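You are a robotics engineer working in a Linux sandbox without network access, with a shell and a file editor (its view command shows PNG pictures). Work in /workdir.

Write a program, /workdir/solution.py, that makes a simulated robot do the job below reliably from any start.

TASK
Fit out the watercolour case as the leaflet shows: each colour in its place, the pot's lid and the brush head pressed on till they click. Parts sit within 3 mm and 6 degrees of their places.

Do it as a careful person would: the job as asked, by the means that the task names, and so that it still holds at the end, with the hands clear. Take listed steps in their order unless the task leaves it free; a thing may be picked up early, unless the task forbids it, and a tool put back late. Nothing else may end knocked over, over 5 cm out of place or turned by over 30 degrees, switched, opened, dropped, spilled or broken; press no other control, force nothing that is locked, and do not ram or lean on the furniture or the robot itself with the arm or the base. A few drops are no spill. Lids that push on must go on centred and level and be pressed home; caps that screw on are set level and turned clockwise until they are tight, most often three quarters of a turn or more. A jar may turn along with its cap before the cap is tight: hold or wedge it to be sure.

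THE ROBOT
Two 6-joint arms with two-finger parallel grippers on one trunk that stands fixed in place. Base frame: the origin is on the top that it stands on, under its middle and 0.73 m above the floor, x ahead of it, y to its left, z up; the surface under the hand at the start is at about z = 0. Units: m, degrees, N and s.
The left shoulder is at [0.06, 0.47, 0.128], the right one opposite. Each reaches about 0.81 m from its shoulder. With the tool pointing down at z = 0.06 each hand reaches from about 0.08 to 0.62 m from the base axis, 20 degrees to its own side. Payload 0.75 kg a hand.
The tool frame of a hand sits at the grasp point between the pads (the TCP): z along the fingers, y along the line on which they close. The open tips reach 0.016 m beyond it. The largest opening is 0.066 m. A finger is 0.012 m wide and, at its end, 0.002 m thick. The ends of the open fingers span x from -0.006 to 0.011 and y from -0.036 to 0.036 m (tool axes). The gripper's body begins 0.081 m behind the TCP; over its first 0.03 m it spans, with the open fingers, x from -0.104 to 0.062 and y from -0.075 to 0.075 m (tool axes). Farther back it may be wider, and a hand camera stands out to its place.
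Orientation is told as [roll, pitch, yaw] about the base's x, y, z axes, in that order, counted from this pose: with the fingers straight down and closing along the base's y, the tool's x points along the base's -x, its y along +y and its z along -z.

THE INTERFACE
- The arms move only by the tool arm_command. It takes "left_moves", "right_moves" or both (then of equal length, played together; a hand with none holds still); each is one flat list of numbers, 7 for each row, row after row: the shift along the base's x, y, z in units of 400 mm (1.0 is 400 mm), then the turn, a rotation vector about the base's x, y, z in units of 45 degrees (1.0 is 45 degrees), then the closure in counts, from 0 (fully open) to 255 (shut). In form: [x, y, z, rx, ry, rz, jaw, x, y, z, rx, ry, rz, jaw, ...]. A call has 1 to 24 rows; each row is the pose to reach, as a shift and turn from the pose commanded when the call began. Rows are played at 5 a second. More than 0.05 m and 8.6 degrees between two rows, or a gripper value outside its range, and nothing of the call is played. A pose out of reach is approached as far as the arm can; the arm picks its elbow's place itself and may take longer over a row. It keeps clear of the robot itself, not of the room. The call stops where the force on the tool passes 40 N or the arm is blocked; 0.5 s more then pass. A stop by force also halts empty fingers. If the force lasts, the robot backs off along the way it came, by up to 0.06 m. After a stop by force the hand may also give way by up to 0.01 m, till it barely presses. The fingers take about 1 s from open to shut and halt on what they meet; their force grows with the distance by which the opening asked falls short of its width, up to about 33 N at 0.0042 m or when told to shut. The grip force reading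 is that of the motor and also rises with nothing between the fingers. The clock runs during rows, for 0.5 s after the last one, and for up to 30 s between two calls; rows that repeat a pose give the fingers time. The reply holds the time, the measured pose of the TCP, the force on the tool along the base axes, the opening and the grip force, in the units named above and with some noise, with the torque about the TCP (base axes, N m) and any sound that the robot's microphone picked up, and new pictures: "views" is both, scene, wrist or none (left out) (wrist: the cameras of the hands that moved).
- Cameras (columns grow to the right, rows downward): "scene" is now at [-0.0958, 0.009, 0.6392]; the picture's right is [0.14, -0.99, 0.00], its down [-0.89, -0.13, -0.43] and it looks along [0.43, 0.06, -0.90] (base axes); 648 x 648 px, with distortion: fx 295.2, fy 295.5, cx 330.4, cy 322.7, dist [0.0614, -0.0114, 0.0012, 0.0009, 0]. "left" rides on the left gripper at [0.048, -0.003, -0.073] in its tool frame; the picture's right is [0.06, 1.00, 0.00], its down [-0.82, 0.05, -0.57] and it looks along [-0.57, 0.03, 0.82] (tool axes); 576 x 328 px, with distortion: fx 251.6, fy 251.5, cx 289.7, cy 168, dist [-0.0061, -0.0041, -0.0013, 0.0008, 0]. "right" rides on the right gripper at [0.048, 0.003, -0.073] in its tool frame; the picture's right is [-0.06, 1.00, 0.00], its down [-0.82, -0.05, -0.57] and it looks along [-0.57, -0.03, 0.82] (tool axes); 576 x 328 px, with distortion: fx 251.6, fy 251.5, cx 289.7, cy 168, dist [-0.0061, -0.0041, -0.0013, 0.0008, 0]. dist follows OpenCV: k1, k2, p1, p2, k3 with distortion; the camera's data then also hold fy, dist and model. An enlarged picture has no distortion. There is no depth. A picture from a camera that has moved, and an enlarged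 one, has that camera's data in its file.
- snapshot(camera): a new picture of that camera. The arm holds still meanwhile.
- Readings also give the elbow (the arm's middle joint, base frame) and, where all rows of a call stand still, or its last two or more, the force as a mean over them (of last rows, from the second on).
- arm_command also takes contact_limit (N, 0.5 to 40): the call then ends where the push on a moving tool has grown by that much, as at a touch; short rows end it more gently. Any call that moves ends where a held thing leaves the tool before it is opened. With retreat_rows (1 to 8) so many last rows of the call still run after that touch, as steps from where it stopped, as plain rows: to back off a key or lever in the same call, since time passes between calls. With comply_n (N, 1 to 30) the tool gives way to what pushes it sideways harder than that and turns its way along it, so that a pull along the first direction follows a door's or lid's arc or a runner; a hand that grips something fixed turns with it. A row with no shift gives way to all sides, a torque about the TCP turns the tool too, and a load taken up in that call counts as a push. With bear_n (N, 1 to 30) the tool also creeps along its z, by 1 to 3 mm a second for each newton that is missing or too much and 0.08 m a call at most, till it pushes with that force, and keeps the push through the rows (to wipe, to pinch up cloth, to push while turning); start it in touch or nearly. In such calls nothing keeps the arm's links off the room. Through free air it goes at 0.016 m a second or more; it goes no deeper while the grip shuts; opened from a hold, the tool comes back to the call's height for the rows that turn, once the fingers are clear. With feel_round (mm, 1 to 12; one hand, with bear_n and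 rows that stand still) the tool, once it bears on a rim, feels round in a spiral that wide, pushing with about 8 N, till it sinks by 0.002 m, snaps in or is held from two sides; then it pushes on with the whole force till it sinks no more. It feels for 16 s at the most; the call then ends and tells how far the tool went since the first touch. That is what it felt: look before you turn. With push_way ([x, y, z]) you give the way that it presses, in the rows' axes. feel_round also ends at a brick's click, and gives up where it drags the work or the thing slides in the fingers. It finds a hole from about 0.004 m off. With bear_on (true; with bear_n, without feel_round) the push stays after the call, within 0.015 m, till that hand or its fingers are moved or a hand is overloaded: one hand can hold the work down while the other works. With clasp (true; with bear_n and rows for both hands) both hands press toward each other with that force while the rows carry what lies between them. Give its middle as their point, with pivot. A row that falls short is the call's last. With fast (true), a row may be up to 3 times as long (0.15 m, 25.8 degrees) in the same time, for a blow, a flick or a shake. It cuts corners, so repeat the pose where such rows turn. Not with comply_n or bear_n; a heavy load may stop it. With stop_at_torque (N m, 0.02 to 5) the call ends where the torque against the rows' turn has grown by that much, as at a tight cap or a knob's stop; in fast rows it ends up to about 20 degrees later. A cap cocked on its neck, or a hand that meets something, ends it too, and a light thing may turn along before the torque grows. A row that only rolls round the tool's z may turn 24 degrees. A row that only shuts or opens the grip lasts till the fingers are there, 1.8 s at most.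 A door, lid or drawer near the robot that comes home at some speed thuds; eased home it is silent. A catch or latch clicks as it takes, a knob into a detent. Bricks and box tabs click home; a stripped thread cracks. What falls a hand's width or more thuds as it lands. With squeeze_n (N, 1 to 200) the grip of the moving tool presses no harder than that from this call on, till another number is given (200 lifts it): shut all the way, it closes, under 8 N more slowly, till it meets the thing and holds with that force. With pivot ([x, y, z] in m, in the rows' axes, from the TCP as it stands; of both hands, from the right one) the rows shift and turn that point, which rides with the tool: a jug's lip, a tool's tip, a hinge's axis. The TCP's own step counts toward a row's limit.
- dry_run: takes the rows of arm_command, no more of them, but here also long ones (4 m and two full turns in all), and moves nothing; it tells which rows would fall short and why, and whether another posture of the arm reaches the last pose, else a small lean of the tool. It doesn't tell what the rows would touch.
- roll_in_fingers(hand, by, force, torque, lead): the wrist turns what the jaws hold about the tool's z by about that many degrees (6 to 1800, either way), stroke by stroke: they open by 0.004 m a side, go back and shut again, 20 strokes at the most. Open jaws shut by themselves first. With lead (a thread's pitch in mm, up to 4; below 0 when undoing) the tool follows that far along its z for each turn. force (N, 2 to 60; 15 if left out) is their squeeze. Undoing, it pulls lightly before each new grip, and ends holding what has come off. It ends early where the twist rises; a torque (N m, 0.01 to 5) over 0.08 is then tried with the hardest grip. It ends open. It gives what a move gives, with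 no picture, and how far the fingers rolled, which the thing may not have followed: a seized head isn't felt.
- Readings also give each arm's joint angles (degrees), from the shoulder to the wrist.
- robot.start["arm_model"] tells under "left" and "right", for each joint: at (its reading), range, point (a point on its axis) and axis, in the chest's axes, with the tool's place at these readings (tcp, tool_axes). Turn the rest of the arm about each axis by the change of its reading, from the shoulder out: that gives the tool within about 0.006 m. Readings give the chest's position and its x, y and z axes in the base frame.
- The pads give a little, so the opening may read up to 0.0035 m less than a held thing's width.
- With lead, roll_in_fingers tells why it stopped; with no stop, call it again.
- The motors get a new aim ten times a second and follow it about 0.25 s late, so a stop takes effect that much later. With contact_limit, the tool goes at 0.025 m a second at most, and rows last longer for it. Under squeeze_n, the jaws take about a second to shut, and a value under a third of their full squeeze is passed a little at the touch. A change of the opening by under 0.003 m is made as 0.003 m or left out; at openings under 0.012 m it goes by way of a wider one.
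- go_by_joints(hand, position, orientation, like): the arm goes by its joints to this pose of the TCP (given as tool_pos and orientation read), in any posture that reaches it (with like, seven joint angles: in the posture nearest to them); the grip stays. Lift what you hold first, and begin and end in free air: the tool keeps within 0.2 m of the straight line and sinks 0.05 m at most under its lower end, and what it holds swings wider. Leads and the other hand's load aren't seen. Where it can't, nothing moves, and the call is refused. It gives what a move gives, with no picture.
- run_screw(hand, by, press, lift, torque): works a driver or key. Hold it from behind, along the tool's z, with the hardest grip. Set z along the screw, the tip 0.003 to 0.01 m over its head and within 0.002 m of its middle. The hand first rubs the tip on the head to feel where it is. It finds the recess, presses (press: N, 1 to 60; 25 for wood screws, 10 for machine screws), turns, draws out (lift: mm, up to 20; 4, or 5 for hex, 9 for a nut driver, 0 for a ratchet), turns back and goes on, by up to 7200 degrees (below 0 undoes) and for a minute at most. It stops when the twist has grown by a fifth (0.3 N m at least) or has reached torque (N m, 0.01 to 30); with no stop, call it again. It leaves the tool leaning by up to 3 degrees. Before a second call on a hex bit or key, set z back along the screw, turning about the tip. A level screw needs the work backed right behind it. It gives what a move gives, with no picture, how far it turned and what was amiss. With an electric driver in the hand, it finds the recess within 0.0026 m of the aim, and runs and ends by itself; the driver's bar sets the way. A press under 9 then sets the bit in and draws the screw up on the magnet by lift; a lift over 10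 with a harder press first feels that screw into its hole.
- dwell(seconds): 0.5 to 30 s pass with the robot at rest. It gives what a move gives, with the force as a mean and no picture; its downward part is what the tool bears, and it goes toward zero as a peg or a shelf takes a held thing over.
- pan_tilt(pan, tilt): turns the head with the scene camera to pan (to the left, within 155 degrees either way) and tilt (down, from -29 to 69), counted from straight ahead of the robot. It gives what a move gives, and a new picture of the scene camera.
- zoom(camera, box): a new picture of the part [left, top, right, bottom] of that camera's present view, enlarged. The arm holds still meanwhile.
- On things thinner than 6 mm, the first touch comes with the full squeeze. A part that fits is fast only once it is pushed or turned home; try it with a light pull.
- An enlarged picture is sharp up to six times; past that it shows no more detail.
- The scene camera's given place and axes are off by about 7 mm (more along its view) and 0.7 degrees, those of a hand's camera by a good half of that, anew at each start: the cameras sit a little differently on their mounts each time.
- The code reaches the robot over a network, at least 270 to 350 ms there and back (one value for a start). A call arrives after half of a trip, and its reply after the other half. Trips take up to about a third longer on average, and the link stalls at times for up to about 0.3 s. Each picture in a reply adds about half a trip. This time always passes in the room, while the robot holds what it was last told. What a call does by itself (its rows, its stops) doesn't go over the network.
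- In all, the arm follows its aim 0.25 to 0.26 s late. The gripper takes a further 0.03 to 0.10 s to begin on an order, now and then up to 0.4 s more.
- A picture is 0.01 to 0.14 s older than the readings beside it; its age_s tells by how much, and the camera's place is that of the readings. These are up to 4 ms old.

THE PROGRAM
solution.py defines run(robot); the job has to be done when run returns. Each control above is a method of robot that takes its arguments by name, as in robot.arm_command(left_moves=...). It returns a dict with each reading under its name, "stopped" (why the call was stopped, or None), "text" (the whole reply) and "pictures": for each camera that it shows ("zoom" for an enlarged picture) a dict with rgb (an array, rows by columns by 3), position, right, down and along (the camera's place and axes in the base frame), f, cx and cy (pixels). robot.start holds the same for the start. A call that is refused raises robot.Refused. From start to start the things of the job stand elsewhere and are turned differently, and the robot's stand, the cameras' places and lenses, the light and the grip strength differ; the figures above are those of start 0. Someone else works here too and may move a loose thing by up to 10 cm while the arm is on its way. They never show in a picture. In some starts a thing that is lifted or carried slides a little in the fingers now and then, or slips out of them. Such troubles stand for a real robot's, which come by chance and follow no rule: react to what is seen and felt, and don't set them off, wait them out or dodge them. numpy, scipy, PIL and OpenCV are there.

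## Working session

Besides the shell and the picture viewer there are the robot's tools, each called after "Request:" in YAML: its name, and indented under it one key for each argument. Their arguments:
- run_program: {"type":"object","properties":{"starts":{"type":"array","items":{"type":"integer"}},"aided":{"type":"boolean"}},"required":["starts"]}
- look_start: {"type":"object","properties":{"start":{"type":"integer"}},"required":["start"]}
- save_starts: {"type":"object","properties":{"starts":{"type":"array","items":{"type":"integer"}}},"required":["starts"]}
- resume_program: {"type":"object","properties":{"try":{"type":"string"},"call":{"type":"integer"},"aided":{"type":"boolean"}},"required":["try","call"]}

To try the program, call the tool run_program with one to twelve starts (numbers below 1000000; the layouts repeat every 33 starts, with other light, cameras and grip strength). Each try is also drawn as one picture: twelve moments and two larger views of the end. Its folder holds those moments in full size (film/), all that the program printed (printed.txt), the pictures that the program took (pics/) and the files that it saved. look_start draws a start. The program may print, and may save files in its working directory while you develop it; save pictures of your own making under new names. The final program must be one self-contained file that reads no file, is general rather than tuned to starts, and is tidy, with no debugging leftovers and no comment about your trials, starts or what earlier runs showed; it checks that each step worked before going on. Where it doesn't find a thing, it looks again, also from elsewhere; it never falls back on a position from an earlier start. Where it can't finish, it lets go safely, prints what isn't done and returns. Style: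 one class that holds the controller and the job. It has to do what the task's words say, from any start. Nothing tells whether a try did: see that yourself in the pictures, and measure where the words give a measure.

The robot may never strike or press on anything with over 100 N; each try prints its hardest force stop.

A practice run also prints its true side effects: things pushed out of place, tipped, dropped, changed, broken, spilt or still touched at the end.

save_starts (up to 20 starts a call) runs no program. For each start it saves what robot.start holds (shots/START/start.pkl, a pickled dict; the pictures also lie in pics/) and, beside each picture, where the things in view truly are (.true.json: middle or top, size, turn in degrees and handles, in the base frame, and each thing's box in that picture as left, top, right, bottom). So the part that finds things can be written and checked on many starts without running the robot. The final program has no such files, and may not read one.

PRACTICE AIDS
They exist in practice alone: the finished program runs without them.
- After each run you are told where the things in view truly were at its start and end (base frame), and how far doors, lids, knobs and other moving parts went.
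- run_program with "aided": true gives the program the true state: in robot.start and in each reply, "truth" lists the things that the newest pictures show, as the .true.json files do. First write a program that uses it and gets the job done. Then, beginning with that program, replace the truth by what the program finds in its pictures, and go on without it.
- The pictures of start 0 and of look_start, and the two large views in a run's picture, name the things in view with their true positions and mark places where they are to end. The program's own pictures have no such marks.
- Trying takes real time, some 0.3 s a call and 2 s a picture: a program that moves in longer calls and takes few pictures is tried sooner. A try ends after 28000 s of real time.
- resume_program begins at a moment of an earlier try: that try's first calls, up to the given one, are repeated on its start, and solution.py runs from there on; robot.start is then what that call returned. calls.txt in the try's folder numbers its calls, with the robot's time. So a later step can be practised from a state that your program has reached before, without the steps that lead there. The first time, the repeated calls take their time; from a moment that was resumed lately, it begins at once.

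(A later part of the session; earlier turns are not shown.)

Request:
run_program:
  starts: [1]
  aided: true

```text
start 1: the program crashed; ended at 398 s after 250 calls; force stops 0; side effects: none; picture: runs/014_start1/film.png
truly, at the start (base frame, m): pan carrier middle [0.471, -0.199, 0.018], turned 82.0 degrees; pan carrier middle [0.405, -0.183, 0.018], turned -90.0 degrees; yellow paint pan middle [0.34, 0.5, 0.015], turned -145.0 degrees; orange paint pan middle [0.205, 0.328, 0.019], turned 159.0 degrees; red paint pan middle [0.539, 0.415, 0.007], turned 172.0 degrees; pink paint pan middle [0.242, 0.513, 0.007], turned 30.0 degrees; purple paint pan middle [0.389, 0.467, 0.019], turned 173.0 degrees; blue paint pan middle [0.389, 0.349, 0.019], turned -96.0 degrees; teal paint pan middle [0.221, 0.396, 0.019], turned 170.0 degrees; green paint pan middle [0.291, 0.453, 0.019], turned 76.0 degrees; beige paint pan middle [0.324, 0.26, 0.019], turned 42.0 degrees; brown paint pan middle [0.435, 0.471, 0.019], turned 10.0 degrees; grey paint pan middle [0.49, 0.406, 0.019], turned 25.0 degrees; black paint pan middle [0.163, 0.222, 0.007], turned 93.0 degrees; mixing dish middle [0.32, -0.135, 0.021], turned -169.0 degrees; blotting block middle [0.206, 0.141, 0.023], turned -31.0 degrees
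truly, at the end (base frame, m): pan carrier middle [0.471, -0.199, 0.018], turned 82.0 degrees; pan carrier middle [0.359, 0.119, 0.039], turned -90.0 degrees; yellow paint pan middle [0.34, 0.5, 0.015], turned -145.0 degrees; orange paint pan middle [0.205, 0.328, 0.019], turned 159.0 degrees; red paint pan middle [0.539, 0.415, 0.007], turned 172.0 degrees; pink paint pan middle [0.242, 0.513, 0.007], turned 30.0 degrees; purple paint pan middle [0.389, 0.467, 0.019], turned 173.0 degrees; blue paint pan middle [0.389, 0.349, 0.019], turned -96.0 degrees; teal paint pan middle [0.221, 0.396, 0.019], turned 170.0 degrees; green paint pan middle [0.291, 0.453, 0.019], turned 76.0 degrees; beige paint pan middle [0.324, 0.26, 0.019], turned 42.0 degrees; brown paint pan middle [0.435, 0.471, 0.019], turned 10.0 degrees; grey paint pan middle [0.49, 0.406, 0.019], turned 25.0 degrees; black paint pan middle [0.163, 0.222, 0.007], turned 93.0 degrees; mixing dish middle [0.32, -0.135, 0.021], turned -169.0 degrees; blotting block middle [0.206, 0.141, 0.023], turned -31.0 degrees
Traceback (most recent call last):
  File "solution.py", line 10, in run
    if not place.thing:J.advance(place)
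                       ~~~~~~~~~^^^^^^^
  File "/workdir/dev/devjob.py", line 39, in advance
    s.tag=place.name;return super().advance(place)
                            ~~~~~~~~~~~~~~~^^^^^^^
  File "/workdir/main.py", line 1365, in advance
    plan = thing and self.plan(thing, self.seat(place))
                                      ~~~~~~~~~^^^^^^^
  File "/workdir/main.py", line 1292, in seat
    return place.base.thing.pose @ place.seat
           ^^^^^^^^^^^^^^^^^^^^^
AttributeError: 'NoneType' object has no attribute 'pose'
```

```bash
cd /workdir; cat runs/014*/log.txt
```

```text
16 109s survey [('stand', 0.54), ('pan', 0.65), ('pan', 0.63), ('pan', 0.63)] missing []
16 109s == plan far carrier right stage 8.27 lean [0. 0.] [ 408. -191.   18.] [168.  -5.   6.]
17 140s refind 0.78 [ 2.08 -2.08 -2.08 -0.13  0.01 -0.1 ]
17 148s took 37.60 38.00
18 154s   grasp 0.47 [-0.9   0.7   5.2  -0.04 -0.25  0.1 ]
18 164s   lower -6.86 (0.3 0.6 5.2|2) (0.1 0.2 2.0|3) (0.9 -0.6 -0.5|1) (0.9 -0.2 -1.3|2) (-0.1 0.4 -3.7|2) (-0.1 0.4 -6.8|3) (-0.1 0.3 -6.9|3)
18 167s == plan far carrier left final 4.27 lean [0. 0.] [168.  -5.  -1.] [427. 112.  35.]
19 180s refind 0.71 [ 2.2  -0.23  5.62 -0.44  0.15  0.06]
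19 180s == plan far carrier left final 2.38 lean [1. 0.] [170.  -5.   5.] [427. 112.  35.]
20 184s refind 0.73 [ 0.07 -0.31  0.17  0.46 -0.01 -0.01]
20 196s took 37.60 38.00
21 200s   grasp 0.65 [ 1.74  0.06 -1.37 -0.07 -0.25 -0.08]
21 200s   register 0.36 0.36 [ 2.97 -2.33  3.92  0.12 -0.06 -0.12] base [0. 0. 0.] off [ 4.74  1.   37.51 -0.17 -0.34 -0.  ]
22 206s   grasp 0.69 [-0.41 -0.01  0.08 -0.09 -0.07  0.01]
22 206s   register 0.17 0.17 [-0.13 -2.17 -0.9  -0.22 -0.18 -0.  ] base [0. 0. 0.] off [ 0.51 -1.49  8.72 -0.01 -0.17 -0.05]
23 211s   grasp 0.69 [-0.05 -0.    0.03 -0.02  0.03  0.01]
23 211s   register 0.22 0.22 [-0.69 -2.12 -0.32 -0.17 -0.22  0.12] base [0. 0. 0.] off [-0.65 -2.18  8.58  0.15 -0.07  0.01]
24 216s   grasp 0.69 [ 0.05  0.01  0.04 -0.05 -0.03  0.01]
24 216s   register 0.20 0.20 [-0.45 -0.68 -0.57 -0.   -0.08  0.11] base [0. 0. 0.] off [-0.31 -1.91  8.31 -0.1   0.13  0.19]
24 226s   lower 6.20 (1.3 0.8 7.9|2) (1.0 -0.5 6.4|1) (0.5 -0.3 6.5|2) (0.4 -0.4 6.2|8)
25 232s   register 0.48 0.48 [-1.44  6.06 -2.2   0.39  0.33 -0.03] base [0. 0. 0.] off None
25 232s CHECK False 0.49 [-0.23  2.61  2.9  -0.61  1.03  0.13]
25 232s == plan far carrier left final 2.66 lean [1. 0.] [427. 115.  38.] [427. 112.  35.]
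26 236s refind 0.81 [ 0.09  2.98  0.89  2.06 -0.44 -0.26]
26 250s took 37.60 38.00
27 252s   grasp 0.63 [-0.54  0.3  -0.44 -0.3  -1.2   0.43]
27 252s   register 0.45 0.45 [ 1.61  0.8   2.28  0.2  -0.2  -0.23] base [0. 0. 0.] off [ 4.91 -1.92 33.89 -1.15 -1.1  -0.43]
28 258s   grasp 0.64 [ 0.26  0.01 -0.27 -0.18 -0.06 -0.05]
28 258s   register 0.33 0.33 [-1.15 -1.52 -2.02 -0.08  0.1  -0.03] base [0. 0. 0.] off [ 1.06 -4.01  8.14 -0.47 -0.38 -0.3 ]
29 263s   grasp 0.69 [ 0.72 -0.25 -1.26 -0.1   0.65 -0.32]
29 263s   register 0.42 0.42 [-0.21 -0.25 -0.84 -0.16  0.14  0.24] base [0. 0. 0.] off [-0.29 -1.35 10.4   0.48  0.23  0.64]
30 268s   grasp 0.69 [-0.08  0.02 -0.07 -0.09  0.05 -0.04]
30 268s   register 0.43 0.43 [ 0.11 -0.35 -0.1  -0.03  0.05 -0.  ] base [0. 0. 0.] off [ 1.2  -1.24  8.82  0.11 -0.04 -0.03]
30 276s   lower 9.06 (1.0 -0.6 9.3|1) (0.6 -0.0 9.1|2)
31 280s   register 0.55 0.55 [-0.36  0.52  0.49  0.02  0.05  0.06] base [0. 0. 0.] off None
31 280s CHECK False 0.75 [ 1.17 -0.67  4.83 -0.23 -0.26 -0.08]
31 280s == plan near carrier left final 2.24 lean [0. 0.] [428. 112.  40.] [367. 113.  35.]
32 284s refind 0.84 [-0.17  0.52  0.23 -0.04 -0.   -0.01]
32 297s took 37.60 38.00
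33 299s   grasp 0.65 [ 2.06  0.06 -1.47 -0.06 -0.05  0.19]
33 299s   register 0.60 0.60 [ 0.08 -0.56 -0.47  0.06  0.01 -0.02] base [0. 0. 0.] off [ 2.19 -2.2  30.68 -0.28 -0.43 -0.47]
34 305s   grasp 0.67 [-0.21 -0.06  0.18 -0.06  0.04  0.01]
34 305s   register 0.52 0.52 [ 0.4  -0.09 -0.06  0.04 -0.01  0.01] base [0. 0. 0.] off [-0.29 -0.38  9.09  0.48  0.26  0.11]
34 307s   lower 9.70 (1.7 -1.1 9.7|-2)
35 311s   register 0.62 0.62 [-0.64  0.2   0.01  0.01 -0.04  0.03] base [0. 0. 0.] off None
35 311s CHECK False 0.73 [ 2.8  -1.19  5.45  0.1  -0.22  0.12]
35 311s == plan near carrier left final 2.01 lean [0. 0.] [370. 112.  41.] [367. 113.  35.]
36 315s refind 0.83 [-0.01 -0.05 -0.24 -0.32  0.03  0.02]
36 328s took 37.60 38.00
37 330s   grasp 0.66 [ 0.69  0.05 -2.23 -0.19 -0.38 -0.16]
37 330s   register 0.60 0.60 [ 0.18 -0.81 -0.81  0.05  0.02  0.01] base [0. 0. 0.] off [ 2.96 -2.84 31.58 -0.91 -0.72  0.03]
38 336s   grasp 0.66 [-0.22 -0.01  0.17 -0.13  0.04 -0.01]
38 336s   register 0.52 0.52 [-0.02  0.1   0.22  0.07 -0.   -0.07] base [0. 0. 0.] off [ 1.02 -1.4   8.52  0.15 -0.13 -0.28]
39 341s   grasp 0.67 [-0.04 -0.    0.02 -0.1   0.   -0.01]
39 341s   register 0.53 0.53 [ 0.19 -0.16 -0.37 -0.03  0.04 -0.01] base [0. 0. 0.] off [-0.62  0.85  9.96  0.51  0.29 -0.03]
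40 346s   grasp 0.66 [ 0.18  0.02 -0.   -0.09 -0.14  0.  ]
40 346s   register 0.51 0.51 [-0.25 -0.11  0.32  0.02 -0.    0.01] base [0. 0. 0.] off [ 0.94 -0.63 10.11 -0.06 -0.25 -0.04]
40 352s   lower 9.89 (1.6 -2.0 9.9|2)
41 357s   register 0.60 0.60 [-0.18  0.48  0.3  -0.   -0.08  0.07] base [0. 0. 0.] off None
41 357s CHECK False 0.64 [ 1.72 -0.61  9.2   1.61 -0.62 -0.08]
41 357s == plan near carrier left final 1.90 lean [2. 0.] [369. 112.  44.] [367. 113.  35.]
42 361s refind 0.82 [ 0.66 -1.62 -3.64 -1.58  0.09 -0.27]
42 377s took 37.60 38.00
43 378s   grasp 0.64 [ 1.62  0.25  2.1   0.08 -0.55  0.2 ]
43 378s   register 0.61 0.61 [ 0.14 -0.64 -0.83  0.03 -0.   -0.01] base [0. 0. 0.] off [ 4.08 -2.22 29.62 -1.03 -0.3  -0.13]
44 384s   grasp 0.67 [ 0.59 -0.23 -1.15 -0.06  0.65 -0.29]
44 384s   register 0.52 0.52 [ 0.19 -0.12  0.13  0.08  0.05 -0.03] base [0. 0. 0.] off [0.15 0.22 9.59 0.88 0.17 0.17]
44 393s   lower 1.65 (0.7 -0.3 9.0|-0) (0.0 0.8 5.5|5) (-1.0 0.7 5.3|3) (-0.1 0.3 2.1|1) (-0.3 0.3 1.6|1) (-0.2 0.2 1.7|2) (-0.2 0.3 1.7|7)
45 397s   register 0.57 0.57 [-0.43  0.28 -0.03 -0.01 -0.15  0.06] base [0. 0. 0.] off None
45 397s CHECK True 0.73 [ 0.25 -0.38  0.77 -0.08 -0.16  0.01]
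```

```bash
cd /workdir && ls && wc -l src/*.py && cat src/a_geom.py src/b_shapes.py
```

```text
__pycache__
build.sh
dev
main.py
mont.py
pics
runs
shots
solution.py
src
start0
  137 src/a_geom.py
  215 src/b_shapes.py
  243 src/c_vision.py
   85 src/d_gripper.py
  202 src/e_job.py
  177 src/f_detect.py
   91 src/g_plan.py
   58 src/h_calibrate.py
  139 src/i_handle.py
   38 src/j_run.py
    3 src/z_run.py
 1388 total
"""Fits out the watercolour case with two arms, a scene camera and two hand cameras.

Every part has an edge model that is searched for and fitted in enlarged pictures. Cameras and
arms are calibrated on the case. A part is measured just before it is gripped, again in the hand
together with its place, and once more after it is let go. Lengths are in mm, angles in radians.
"""
from types import SimpleNamespace

import cv2
import numpy as np
from numpy.lib.stride_tricks import sliding_window_view
from scipy.optimize import least_squares, linear_sum_assignment
from scipy.spatial.transform import Rotation

DEG = np.pi / 180
X, Y, Z = np.eye(3)


# ---------------------------------------------------------------- rigid motions

def unit(v):
    return v / (np.linalg.norm(v, axis=-1, keepdims=True) + 1e-12)


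def rigid(rotation=np.eye(3), place=np.zeros(3)):
    """Poses (4 x 4) from rotation matrices and places; leading axes broadcast."""
    lead = np.broadcast_shapes(np.shape(rotation)[:-2], np.shape(place)[:-1])
    pose = np.zeros(lead + (4, 4))
    pose[..., :3, :3], pose[..., :3, 3], pose[..., 3, 3] = rotation, place, 1
    return pose


def shift(place):
    return rigid(place=place)


def turn(axis, angle=1.0):
    """Poses turned by the rotation vectors axis * angle."""
    vector = np.asarray(axis, float) * np.asarray(angle, float)[..., None]
    matrices = Rotation.from_rotvec(vector.reshape(-1, 3)).as_matrix()
    return rigid(matrices.reshape(vector.shape + (3,)))


def inverse(pose):
    back = np.swapaxes(pose[..., :3, :3], -1, -2)
    return rigid(back, -(back @ pose[..., :3, 3:])[..., 0])


def spin(pose, vectors):
    return vectors @ np.swapaxes(pose[..., :3, :3], -1, -2)


def carry(pose, points):
    return spin(pose, points) + pose[..., None, :3, 3]


def nudged(pose, step):
    """The pose shifted by step[:3] and turned about its own origin by step[3:], in outer axes."""
    return rigid(turn(step[3:])[:3, :3] @ pose[:3, :3], pose[:3, 3] + step[:3])


def gap(pose, base):
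    """The step that nudges base into pose."""
    rotation = Rotation.from_matrix(pose[:3, :3] @ base[:3, :3].T)
    return np.r_[pose[:3, 3] - base[:3, 3], rotation.as_rotvec()]


def angle_between(a, b):
    return np.arccos(np.clip((unit(a) * unit(b)).sum(-1), -1, 1))


def lies_flat(pose):
    """Whether one of the pose's axes is upright."""
    return np.abs(pose[..., 2, :3]).max(-1) > np.cos(2 * DEG)


def levelled(pose, axis=None):
    """The pose turned the shortest way till one of its axes, by default the nearest, is upright."""
    if axis is None:
        nearest = np.abs(pose[2, :3]).argmax()
        axis = np.eye(3)[nearest] * np.sign(pose[2, nearest])
    up = spin(pose, axis)
    return nudged(pose, np.r_[0, 0, 0, unit(np.cross(up, Z) + 1e-9 * X) * angle_between(up, Z)])


def all_pairs(first, second):
    """Every pose of first followed by every pose of second."""
    return (first.reshape(-1, 1, 4, 4) @ second.reshape(1, -1, 4, 4)).reshape(-1, 4, 4)


def grid(*axes):
    return np.stack(np.meshgrid(*axes, indexing="ij"), -1).reshape(-1, len(axes)).astype(float)


# ---------------------------------------------------------------- arm kinematics

def arm_links(model, chest):
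    """Link sizes and joint ranges from the robot's arm model, for joints about z, y, y, z, y, z."""
    moving = [0, 1, 3, 4, 5, 6]
    points, axes = 1000 * np.array(model["point"])[moving], np.array(model["axis"])[moving]
    fore = points[4] - points[2]
    hand = 1000 * np.array(model["tcp"]) - points[4]
    signs = np.sign([axes[0, 2], 1, 1, axes[3] @ fore, 1, axes[5] @ hand])
    upper = points[2] - points[1]
    pitch = DEG * model["at"][1]
    upper_lean = np.arcsin(upper @ np.cross(axes[1], Z) / np.linalg.norm(upper)) - pitch
    return SimpleNamespace(
        shoulder=1000 * np.array(chest) + points[1], upper=np.linalg.norm(upper),
        upper_lean=upper_lean, fore=np.linalg.norm(fore), hand=np.linalg.norm(hand),
        limits=np.sort(DEG * np.array(model["range"])[moving] * signs[:, None]))


def forward(links, q):
    """Tool poses for joint angles q (..., 6)."""
    q = np.moveaxis(np.asarray(q, float), -1, 0)
    waist = turn(Z, q[0])
    upper, fore = waist @ turn(Y, q[1] + links.upper_lean), waist @ turn(Y, q[1] + q[2])
    tool = fore @ turn(Z, q[3]) @ turn(Y, q[4]) @ turn(Z, q[5])
    tool[..., :3, 3] = (links.shoulder + links.upper * upper[..., :3, 2]
                        + links.fore * fore[..., :3, 2] + links.hand * tool[..., :3, 2])
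    return tool


def backward(links, tool):
    """Joint angles with the elbow up and the wrist bent down; out of reach the arm is straight."""
    x, y, z = np.moveaxis(tool[..., :3, 3] - links.hand * tool[..., :3, 2] - links.shoulder, -1, 0)
    waist, out = np.arctan2(y, x), np.hypot(x, y)
    span, slope = np.hypot(out, z), np.arctan2(out, z)
    a, b = links.upper, links.fore
    upper = slope - np.arccos(np.clip((a * a + span ** 2 - b * b) / (2 * a * span), -1, 1))
    fore = slope + np.arccos(np.clip((b * b + span ** 2 - a * a) / (2 * b * span), -1, 1))
    w = turn(Y, -fore) @ turn(Z, -waist) @ tool
    shoulder = upper - links.upper_lean
    return np.stack([waist, shoulder, fore - shoulder, np.arctan2(w[..., 1, 2], w[..., 0, 2]),
                     np.arccos(np.clip(w[..., 2, 2], -1, 1)),
                     np.arctan2(w[..., 2, 1], -w[..., 2, 0])], -1)


# ---------------------------------------------------------------- edge models
# A row of an edge table: point, direction, the normals of the two faces that meet there, radius
# of rounding, side and slope (for the outline of a round wall), weight, and polarity (1 where
# the inside of a loop is known to be darker).

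def edge_rows(points, direction, faces, radius=0, side=0, slope=0, weight=1, polarity=0):
    vectors = [np.broadcast_to(v, points.shape) for v in (points, direction, *faces)]
    numbers = [np.broadcast_to(n, len(points)) for n in (radius, side, slope, weight, polarity)]
    return np.column_stack(vectors + numbers).astype(float)


def meeting_faces(kind, out):
    return {"flat": (Z, Z), "top": (Z, out), "foot": (-Z, out), "floor": (-out, -out)}[kind]


def line(a, b, count, faces=(Z, Z), **traits):
    a, b = np.array(a, float), np.array(b, float)
    along = (np.arange(count) + 0.9) / (count + 0.8)
    return edge_rows(a + along[:, None] * (b - a), unit(b - a), faces, **traits)


def frame(centre, size, counts, kind="flat", **traits):
    """A level rectangle, run through anticlockwise."""
    corners = centre + np.array([[-1, -1, 0], [1, -1, 0], [1, 1, 0], [-1, 1, 0]]) * [*size, 0] / 2
    return np.vstack([line(corners[i], corners[(i + 1) % 4], counts[i % 2],
                           meeting_faces(kind, out), **traits)
                      for i, out in enumerate((-Y, X, Y, -X))])


def ring(centre, diameter, count, kind="flat", **traits):
    out = turn(Z, (np.arange(count) + 0.5) * 2 * np.pi / count)[:, :3, 0]
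    return edge_rows(centre + out * diameter / 2, np.cross(Z, out), meeting_faces(kind, out),
                     **traits)


def cuboid(size, counts, radius=0, foot=0):
    """The edges of a box, rounded by radius; at the foot, shade hides that much more of it."""
    x, y, z = np.array(size) - 2 * radius
    uprights = [line((a * x / 2, b * y / 2, radius), (a * x / 2, b * y / 2, radius + z), counts[2],
                     (a * X, b * Y), radius=radius) for a in (1, -1) for b in (1, -1)]
    return np.vstack([frame((radius + z) * Z, (x, y), counts, "top", radius=radius),
                      frame((radius + foot) * Z, (x, y), counts, "foot", radius=radius), *uprights])


def wall(profile, count):
    """Both outlines of a round wall with this profile of (height, diameter) pairs."""
    rows, along = [], (np.arange(count) + 0.7) / (count + 0.4)
    for (z0, d0), (z1, d1) in zip(profile, profile[1:]):
        rows += [edge_rows(np.outer(z0 + along * (z1 - z0), Z), Z, (Z, Z), side=side,
                           radius=(d0 + along * (d1 - d0)) / 2, slope=(d1 - d0) / (z1 - z0) / 2)
                 for side in (1, -1)]
    return np.vstack(rows)


def pocket(centre, size, depth, counts):
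    """Rim and floor of a rectangular hollow or, if size is one number, of a round one."""
    loop = ring if np.isscalar(size) else frame
    return np.vstack([loop(np.array(centre, float), size, counts),
                      loop(centre - depth * Z, size, counts, "floor", weight=0.7)])


def outline(edges, eye):
    """Points, directions and weights (0 if unseen) of the edges for eyes in the model's frame."""
    point, direction, face_a, face_b = (edges[:, i:i + 3] for i in (0, 3, 6, 9))
    radius, side, slope, weight = edges[:, 12:16].T
    sight = eye[..., None, :] - point
    ray = unit(sight)
    facing_a, facing_b = (ray * face_a).sum(-1), (ray * face_b).sum(-1)
    crease = np.minimum(facing_a, facing_b) > 0
    middle, grazing = unit(face_a + face_b), unit(np.cross(direction, ray))
    grazing *= np.sign((grazing * middle).sum(-1))[..., None]
    out = np.where(crease[..., None], middle, grazing)
    slant = np.where(crease, np.minimum(1, 3 * np.minimum(facing_a, facing_b)), 1)
    seen = (weight * slant * np.linalg.norm(np.cross(direction, ray), axis=-1)
            * (np.maximum(facing_a, facing_b) > 0) * np.where(crease & (radius > 0), 0.2, 1))
    direction = np.broadcast_to(direction, out.shape).copy()
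    k = side != 0
    if k.any():
        level = sight[..., k, :] * [1, 1, 0]
        cos = (slope[k] * sight[..., k, 2] + radius[k]) / (np.linalg.norm(level, axis=-1) + 1e-9)
        cos = np.clip(cos, -1, 1)[..., None]
        out[..., k, :] = unit(level) * cos + np.cross(Z, unit(level)) * side[k, None] * np.sqrt(1 - cos ** 2)
        direction[..., k, :] = Z + slope[k, None] * out[..., k, :]
        seen[..., k] = weight[k] * (np.abs(cos[..., 0]) < 0.9)
    return point + radius[:, None] * out, direction, seen


def patch(centre, u, v, colour):
    """A row of a skin table: a face's middle, its half sides, and its colour (white is 1)."""
    return np.r_[centre, u, v, np.broadcast_to(colour, 3)]


def box_skin(size, inset, colour, top_colour):
    half, rows = np.array(size) / 2, []
    for i, sign in grid(range(3), (1, -1)).astype(int):
        u, v = (np.eye(3)[(i + k) % 3] * (half - inset) for k in (1, 2))
        rows.append(patch(half[2] * Z + sign * np.eye(3)[i] * half, u, sign * v,
                          top_colour if i == 2 and sign > 0 else colour))
    return rows


def round_skin(low, high, diameter, colour):
    return [patch((low + high) / 2 * Z + out * diameter / 2, np.cross(Z, out) * diameter / 16,
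                  (high - low) / 2 * Z, colour)
            for out in turn(Z, np.arange(12) * np.pi / 6)[:, :3, 0]]


def shape(name, size, edges, skin=np.zeros((0, 12)), is_round=False, leans=((0, 1),), grip=0,
          sure=0.6):
    """A model whose origin is the middle of its bounding box; its tables start from its foot.

    leans lists the ways it is looked for: (degrees off upright, number of directions). It is
    gripped on its axis, grip above its middle, and counts as found from a score of sure on.
    """
    edges, skin, half = np.vstack(edges), np.array(skin, float), np.array(size) / 2
    edges[:, 2] -= half[2]
    skin[:, 2] -= half[2]
    hull = grid(*[np.linspace(-1, 1, 3 + int(h / 4)) for h in half])
    hull = hull[np.abs(hull).max(1) == 1]
    if is_round:
        hull[:, :2] = unit(hull[:, :2]) * np.abs(hull[:, :2]).max(1, keepdims=True)
    return SimpleNamespace(name=name, half=half, edges=edges, skin=skin, hull=hull * half,
                           is_round=is_round, leans=leans, grip=grip, sure=sure)


def attitudes(model, cell):
    """Turned poses to look for a model in, so close together that one fits within about a cell."""
    steps = int(np.pi * np.linalg.norm(model.half[:2 + model.is_round]) / cell / 1.9) + 1
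    poses = []
    for degrees, count in model.leans:
        leaning = turn(turn(Z, np.arange(count) * np.pi / count)[:, :3, 0], DEG * degrees)
        yaws = 2 * steps if 0 < degrees < 180 else 1 if model.is_round else steps
        poses.append(all_pairs(turn(Z, np.arange(yaws) * np.pi / steps), leaning))
    return np.concatenate(poses)


PAINTS = {"yellow": (0.95, 0.80, 0.12), "orange": (0.94, 0.45, 0.14), "red": (0.81, 0.21, 0.19),
          "pink": (0.92, 0.46, 0.65), "purple": (0.41, 0.24, 0.59), "blue": (0.17, 0.29, 0.70),
          "teal": (0.14, 0.60, 0.60), "green": (0.23, 0.55, 0.20), "beige": (0.85, 0.71, 0.52),
          "brown": (0.41, 0.25, 0.17), "grey": (0.55, 0.57, 0.60), "black": (0.18, 0.19, 0.19)}
ANY_PAINT, WOOD, SLATE = -1, np.array([0.55, 0.39, 0.295]), np.array([0.41, 0.47, 0.49])
CELL_PITCH, CELL_DEPTH = 26.0, 4.5

BOARD = shape("board", (320, 820, 12), [frame(12 * Z, (320, 820), (10, 24))])
CASE = shape("case", (189.8, 271.5, 22), [
    cuboid((189.8, 271.5, 22), (20, 28, 1)),
    pocket((60.8, 38.2, 22), (40, 168.6), 4.7, (6, 22)),
    pocket((0.7, 38.2, 22), (40, 168.6), 4.7, (6, 22)),
    pocket((-57.7, 88.5, 22), 51.6, 6.2, 28),
    pocket((-57.8, 12.1, 22), (34.2, 52.3), 7, (6, 9)),
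    pocket((52.7, -92.5, 22), 43.1, 11.5, 28),
    ring((-42.6, -92.6, 22), 12.6, 14),
    frame((-77.6, -85.6, 22), (14.3, 50.5), (3, 8))])
PAN = shape("pan", (20, 31, 14), [
    cuboid((20, 31, 13.6), (6, 9, 4), radius=1.2, foot=0.8),
    frame(14 * Z, (17.8, 28.7), (6, 9), polarity=1)],
    box_skin((20, 31, 14), 2.4, 1.08, ANY_PAINT),
    leans=((0, 1), (16, 4), (32, 6), (48, 6), (68, 4), (90, 2), (120, 2), (180, 1)), grip=0.5)
CARRIER = shape("carrier", (166, 38, 12), [
    cuboid((166, 38, 12), (28, 8, 2)),
    *[pocket(((i - 2.5) * CELL_PITCH, 0, 12), (21.6, 32.8), CELL_DEPTH, (3, 4)) for i in range(6)]],
    leans=((0, 1), (4.5, 2), (9, 4), (14, 4), (22, 1)), grip=0.5)
DISH = shape("dish", (50, 50, 18), [
    ring(18 * Z, 50, 32, "top"), pocket((0, 0, 18), 43.9, 14, 32), ring(0 * Z, 50, 32, "foot"),
    wall([(0, 50), (18, 50)], 3)],
    [patch(4 * Z, 8 * X, 8 * Y, 0.95), *round_skin(3, 15, 50, 1)],
    True, ((0, 1), (12, 1), (24, 1), (36, 1)))
BLOCK = shape("block", (50, 32, 22), [cuboid((50, 32, 22), (12, 8, 5), radius=3.1)],
              box_skin((50, 32, 22), 4, (0.6, 0.8, 0.92), (0.5, 0.75, 0.92)),
              leans=((0, 1), (14, 4), (28, 6), (42, 4), (90, 2)), sure=0.48)
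POT = shape("pot", (42, 42, 45), [
    ring(45 * Z, 35, 28, "top"), ring(45 * Z, 31, 28, polarity=1),
    ring(2 * Z, 38, 28, "foot", radius=2), wall([(3, 42), (30, 42)], 7)],
    round_skin(5, 28, 42, 1),
    True, ((0, 1), (10, 1), (20, 1), (30, 1), (40, 1), (75, 1), (90, 1), (105, 1)))
LID = shape("lid", (41, 41, 12), [
    ring(11 * Z, 39, 36, "top", radius=1), ring(0 * Z, 41, 36, "foot"),
    wall([(0, 41), (11, 41)], 3)],
    [patch(12 * Z, 12.5 * X, 12.5 * Y, (0.26, 0.42, 0.8))],
    True, ((0, 1), (14, 1), (28, 1), (42, 1)), grip=-2, sure=0.5)
HANDLE = shape("handle", (12, 12, 81), [
    wall([(0, 12), (70, 12)], 16), ring(70 * Z, 12, 14, "top"), ring(0 * Z, 12, 12, "foot"),
    wall([(71, 6), (80, 6)], 3), ring(81 * Z, 3.8, 6, "top")],
    round_skin(18, 66, 11, (0.75, 0.56, 0.12)), True, ((0, 1), (5, 1), (90, 1)), grip=14, sure=0.45)
HEAD = shape("head", (12, 12, 57.6), [
    wall([(0, 12), (17.6, 12), (32.7, 7.7)], 5), ring(0 * Z, 12, 16, "foot"),
    wall([(32.7, 7.7), (38.7, 8.4), (44.7, 7), (50.7, 4.4), (57.6, 0.6)], 2)],
    [*round_skin(3, 24, 10, 0.2), *round_skin(36, 48, 6, (0.66, 0.47, 0.35))],
    True, ((0, 1), (90, 1)), grip=-21)
STAND = shape("stand", (40, 40, 15.5), [cuboid((40, 40, 15.5), (8, 8, 2)), ring(15.5 * Z, 14, 12)],
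              [patch(15.5 * Z + 14 * out, 3 * out, 17 * np.cross(Z, out), (0.88, 0.75, 0.55))
               for out in (X, Y, -X, -Y)], sure=0.42)

PARTS = STAND, HEAD, HANDLE, POT, LID, DISH, BLOCK, CARRIER, PAN


def leaflet(case):
    """The places in the leaflet's order: a part sinks by depth into the seat on its base."""
    def place(name, model, base, x, y, depth, yaw=0, press=0):
        top = (base.shape.half[2] + model.half[2] - depth) * Z
        return SimpleNamespace(name=name, shape=model, base=base, depth=depth, press=press, thing=None,
                               seat=shift(top + [x, y, 0]) @ turn(Z, DEG * yaw))

    root = SimpleNamespace(shape=CASE, thing=case)
    carriers = [place(row + " carrier", CARRIER, root, x, 38.2, 4.7, 90)
                for row, x in (("far", 60.8), ("near", 0.7))]
    pans = [place(paint, PAN, carriers[i // 6], (2.5 - i % 6) * CELL_PITCH, 0, CELL_DEPTH)
            for i, paint in enumerate(PAINTS)]
    pot = place("pot", POT, root, 52.7, -92.5, 11.5)
    handle = place("brush handle", HANDLE, root, -42.6, -92.6, 17)
    return [*carriers, *pans, place("dish", DISH, root, -57.7, 88.5, 6.2),
            place("block", BLOCK, root, -57.8, 12.1, 7, 90), pot,
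            place("lid", LID, pot, 0, 0, 9, press=30), handle,
            place("brush head", HEAD, handle, 0, 0, 11, press=30)]
```

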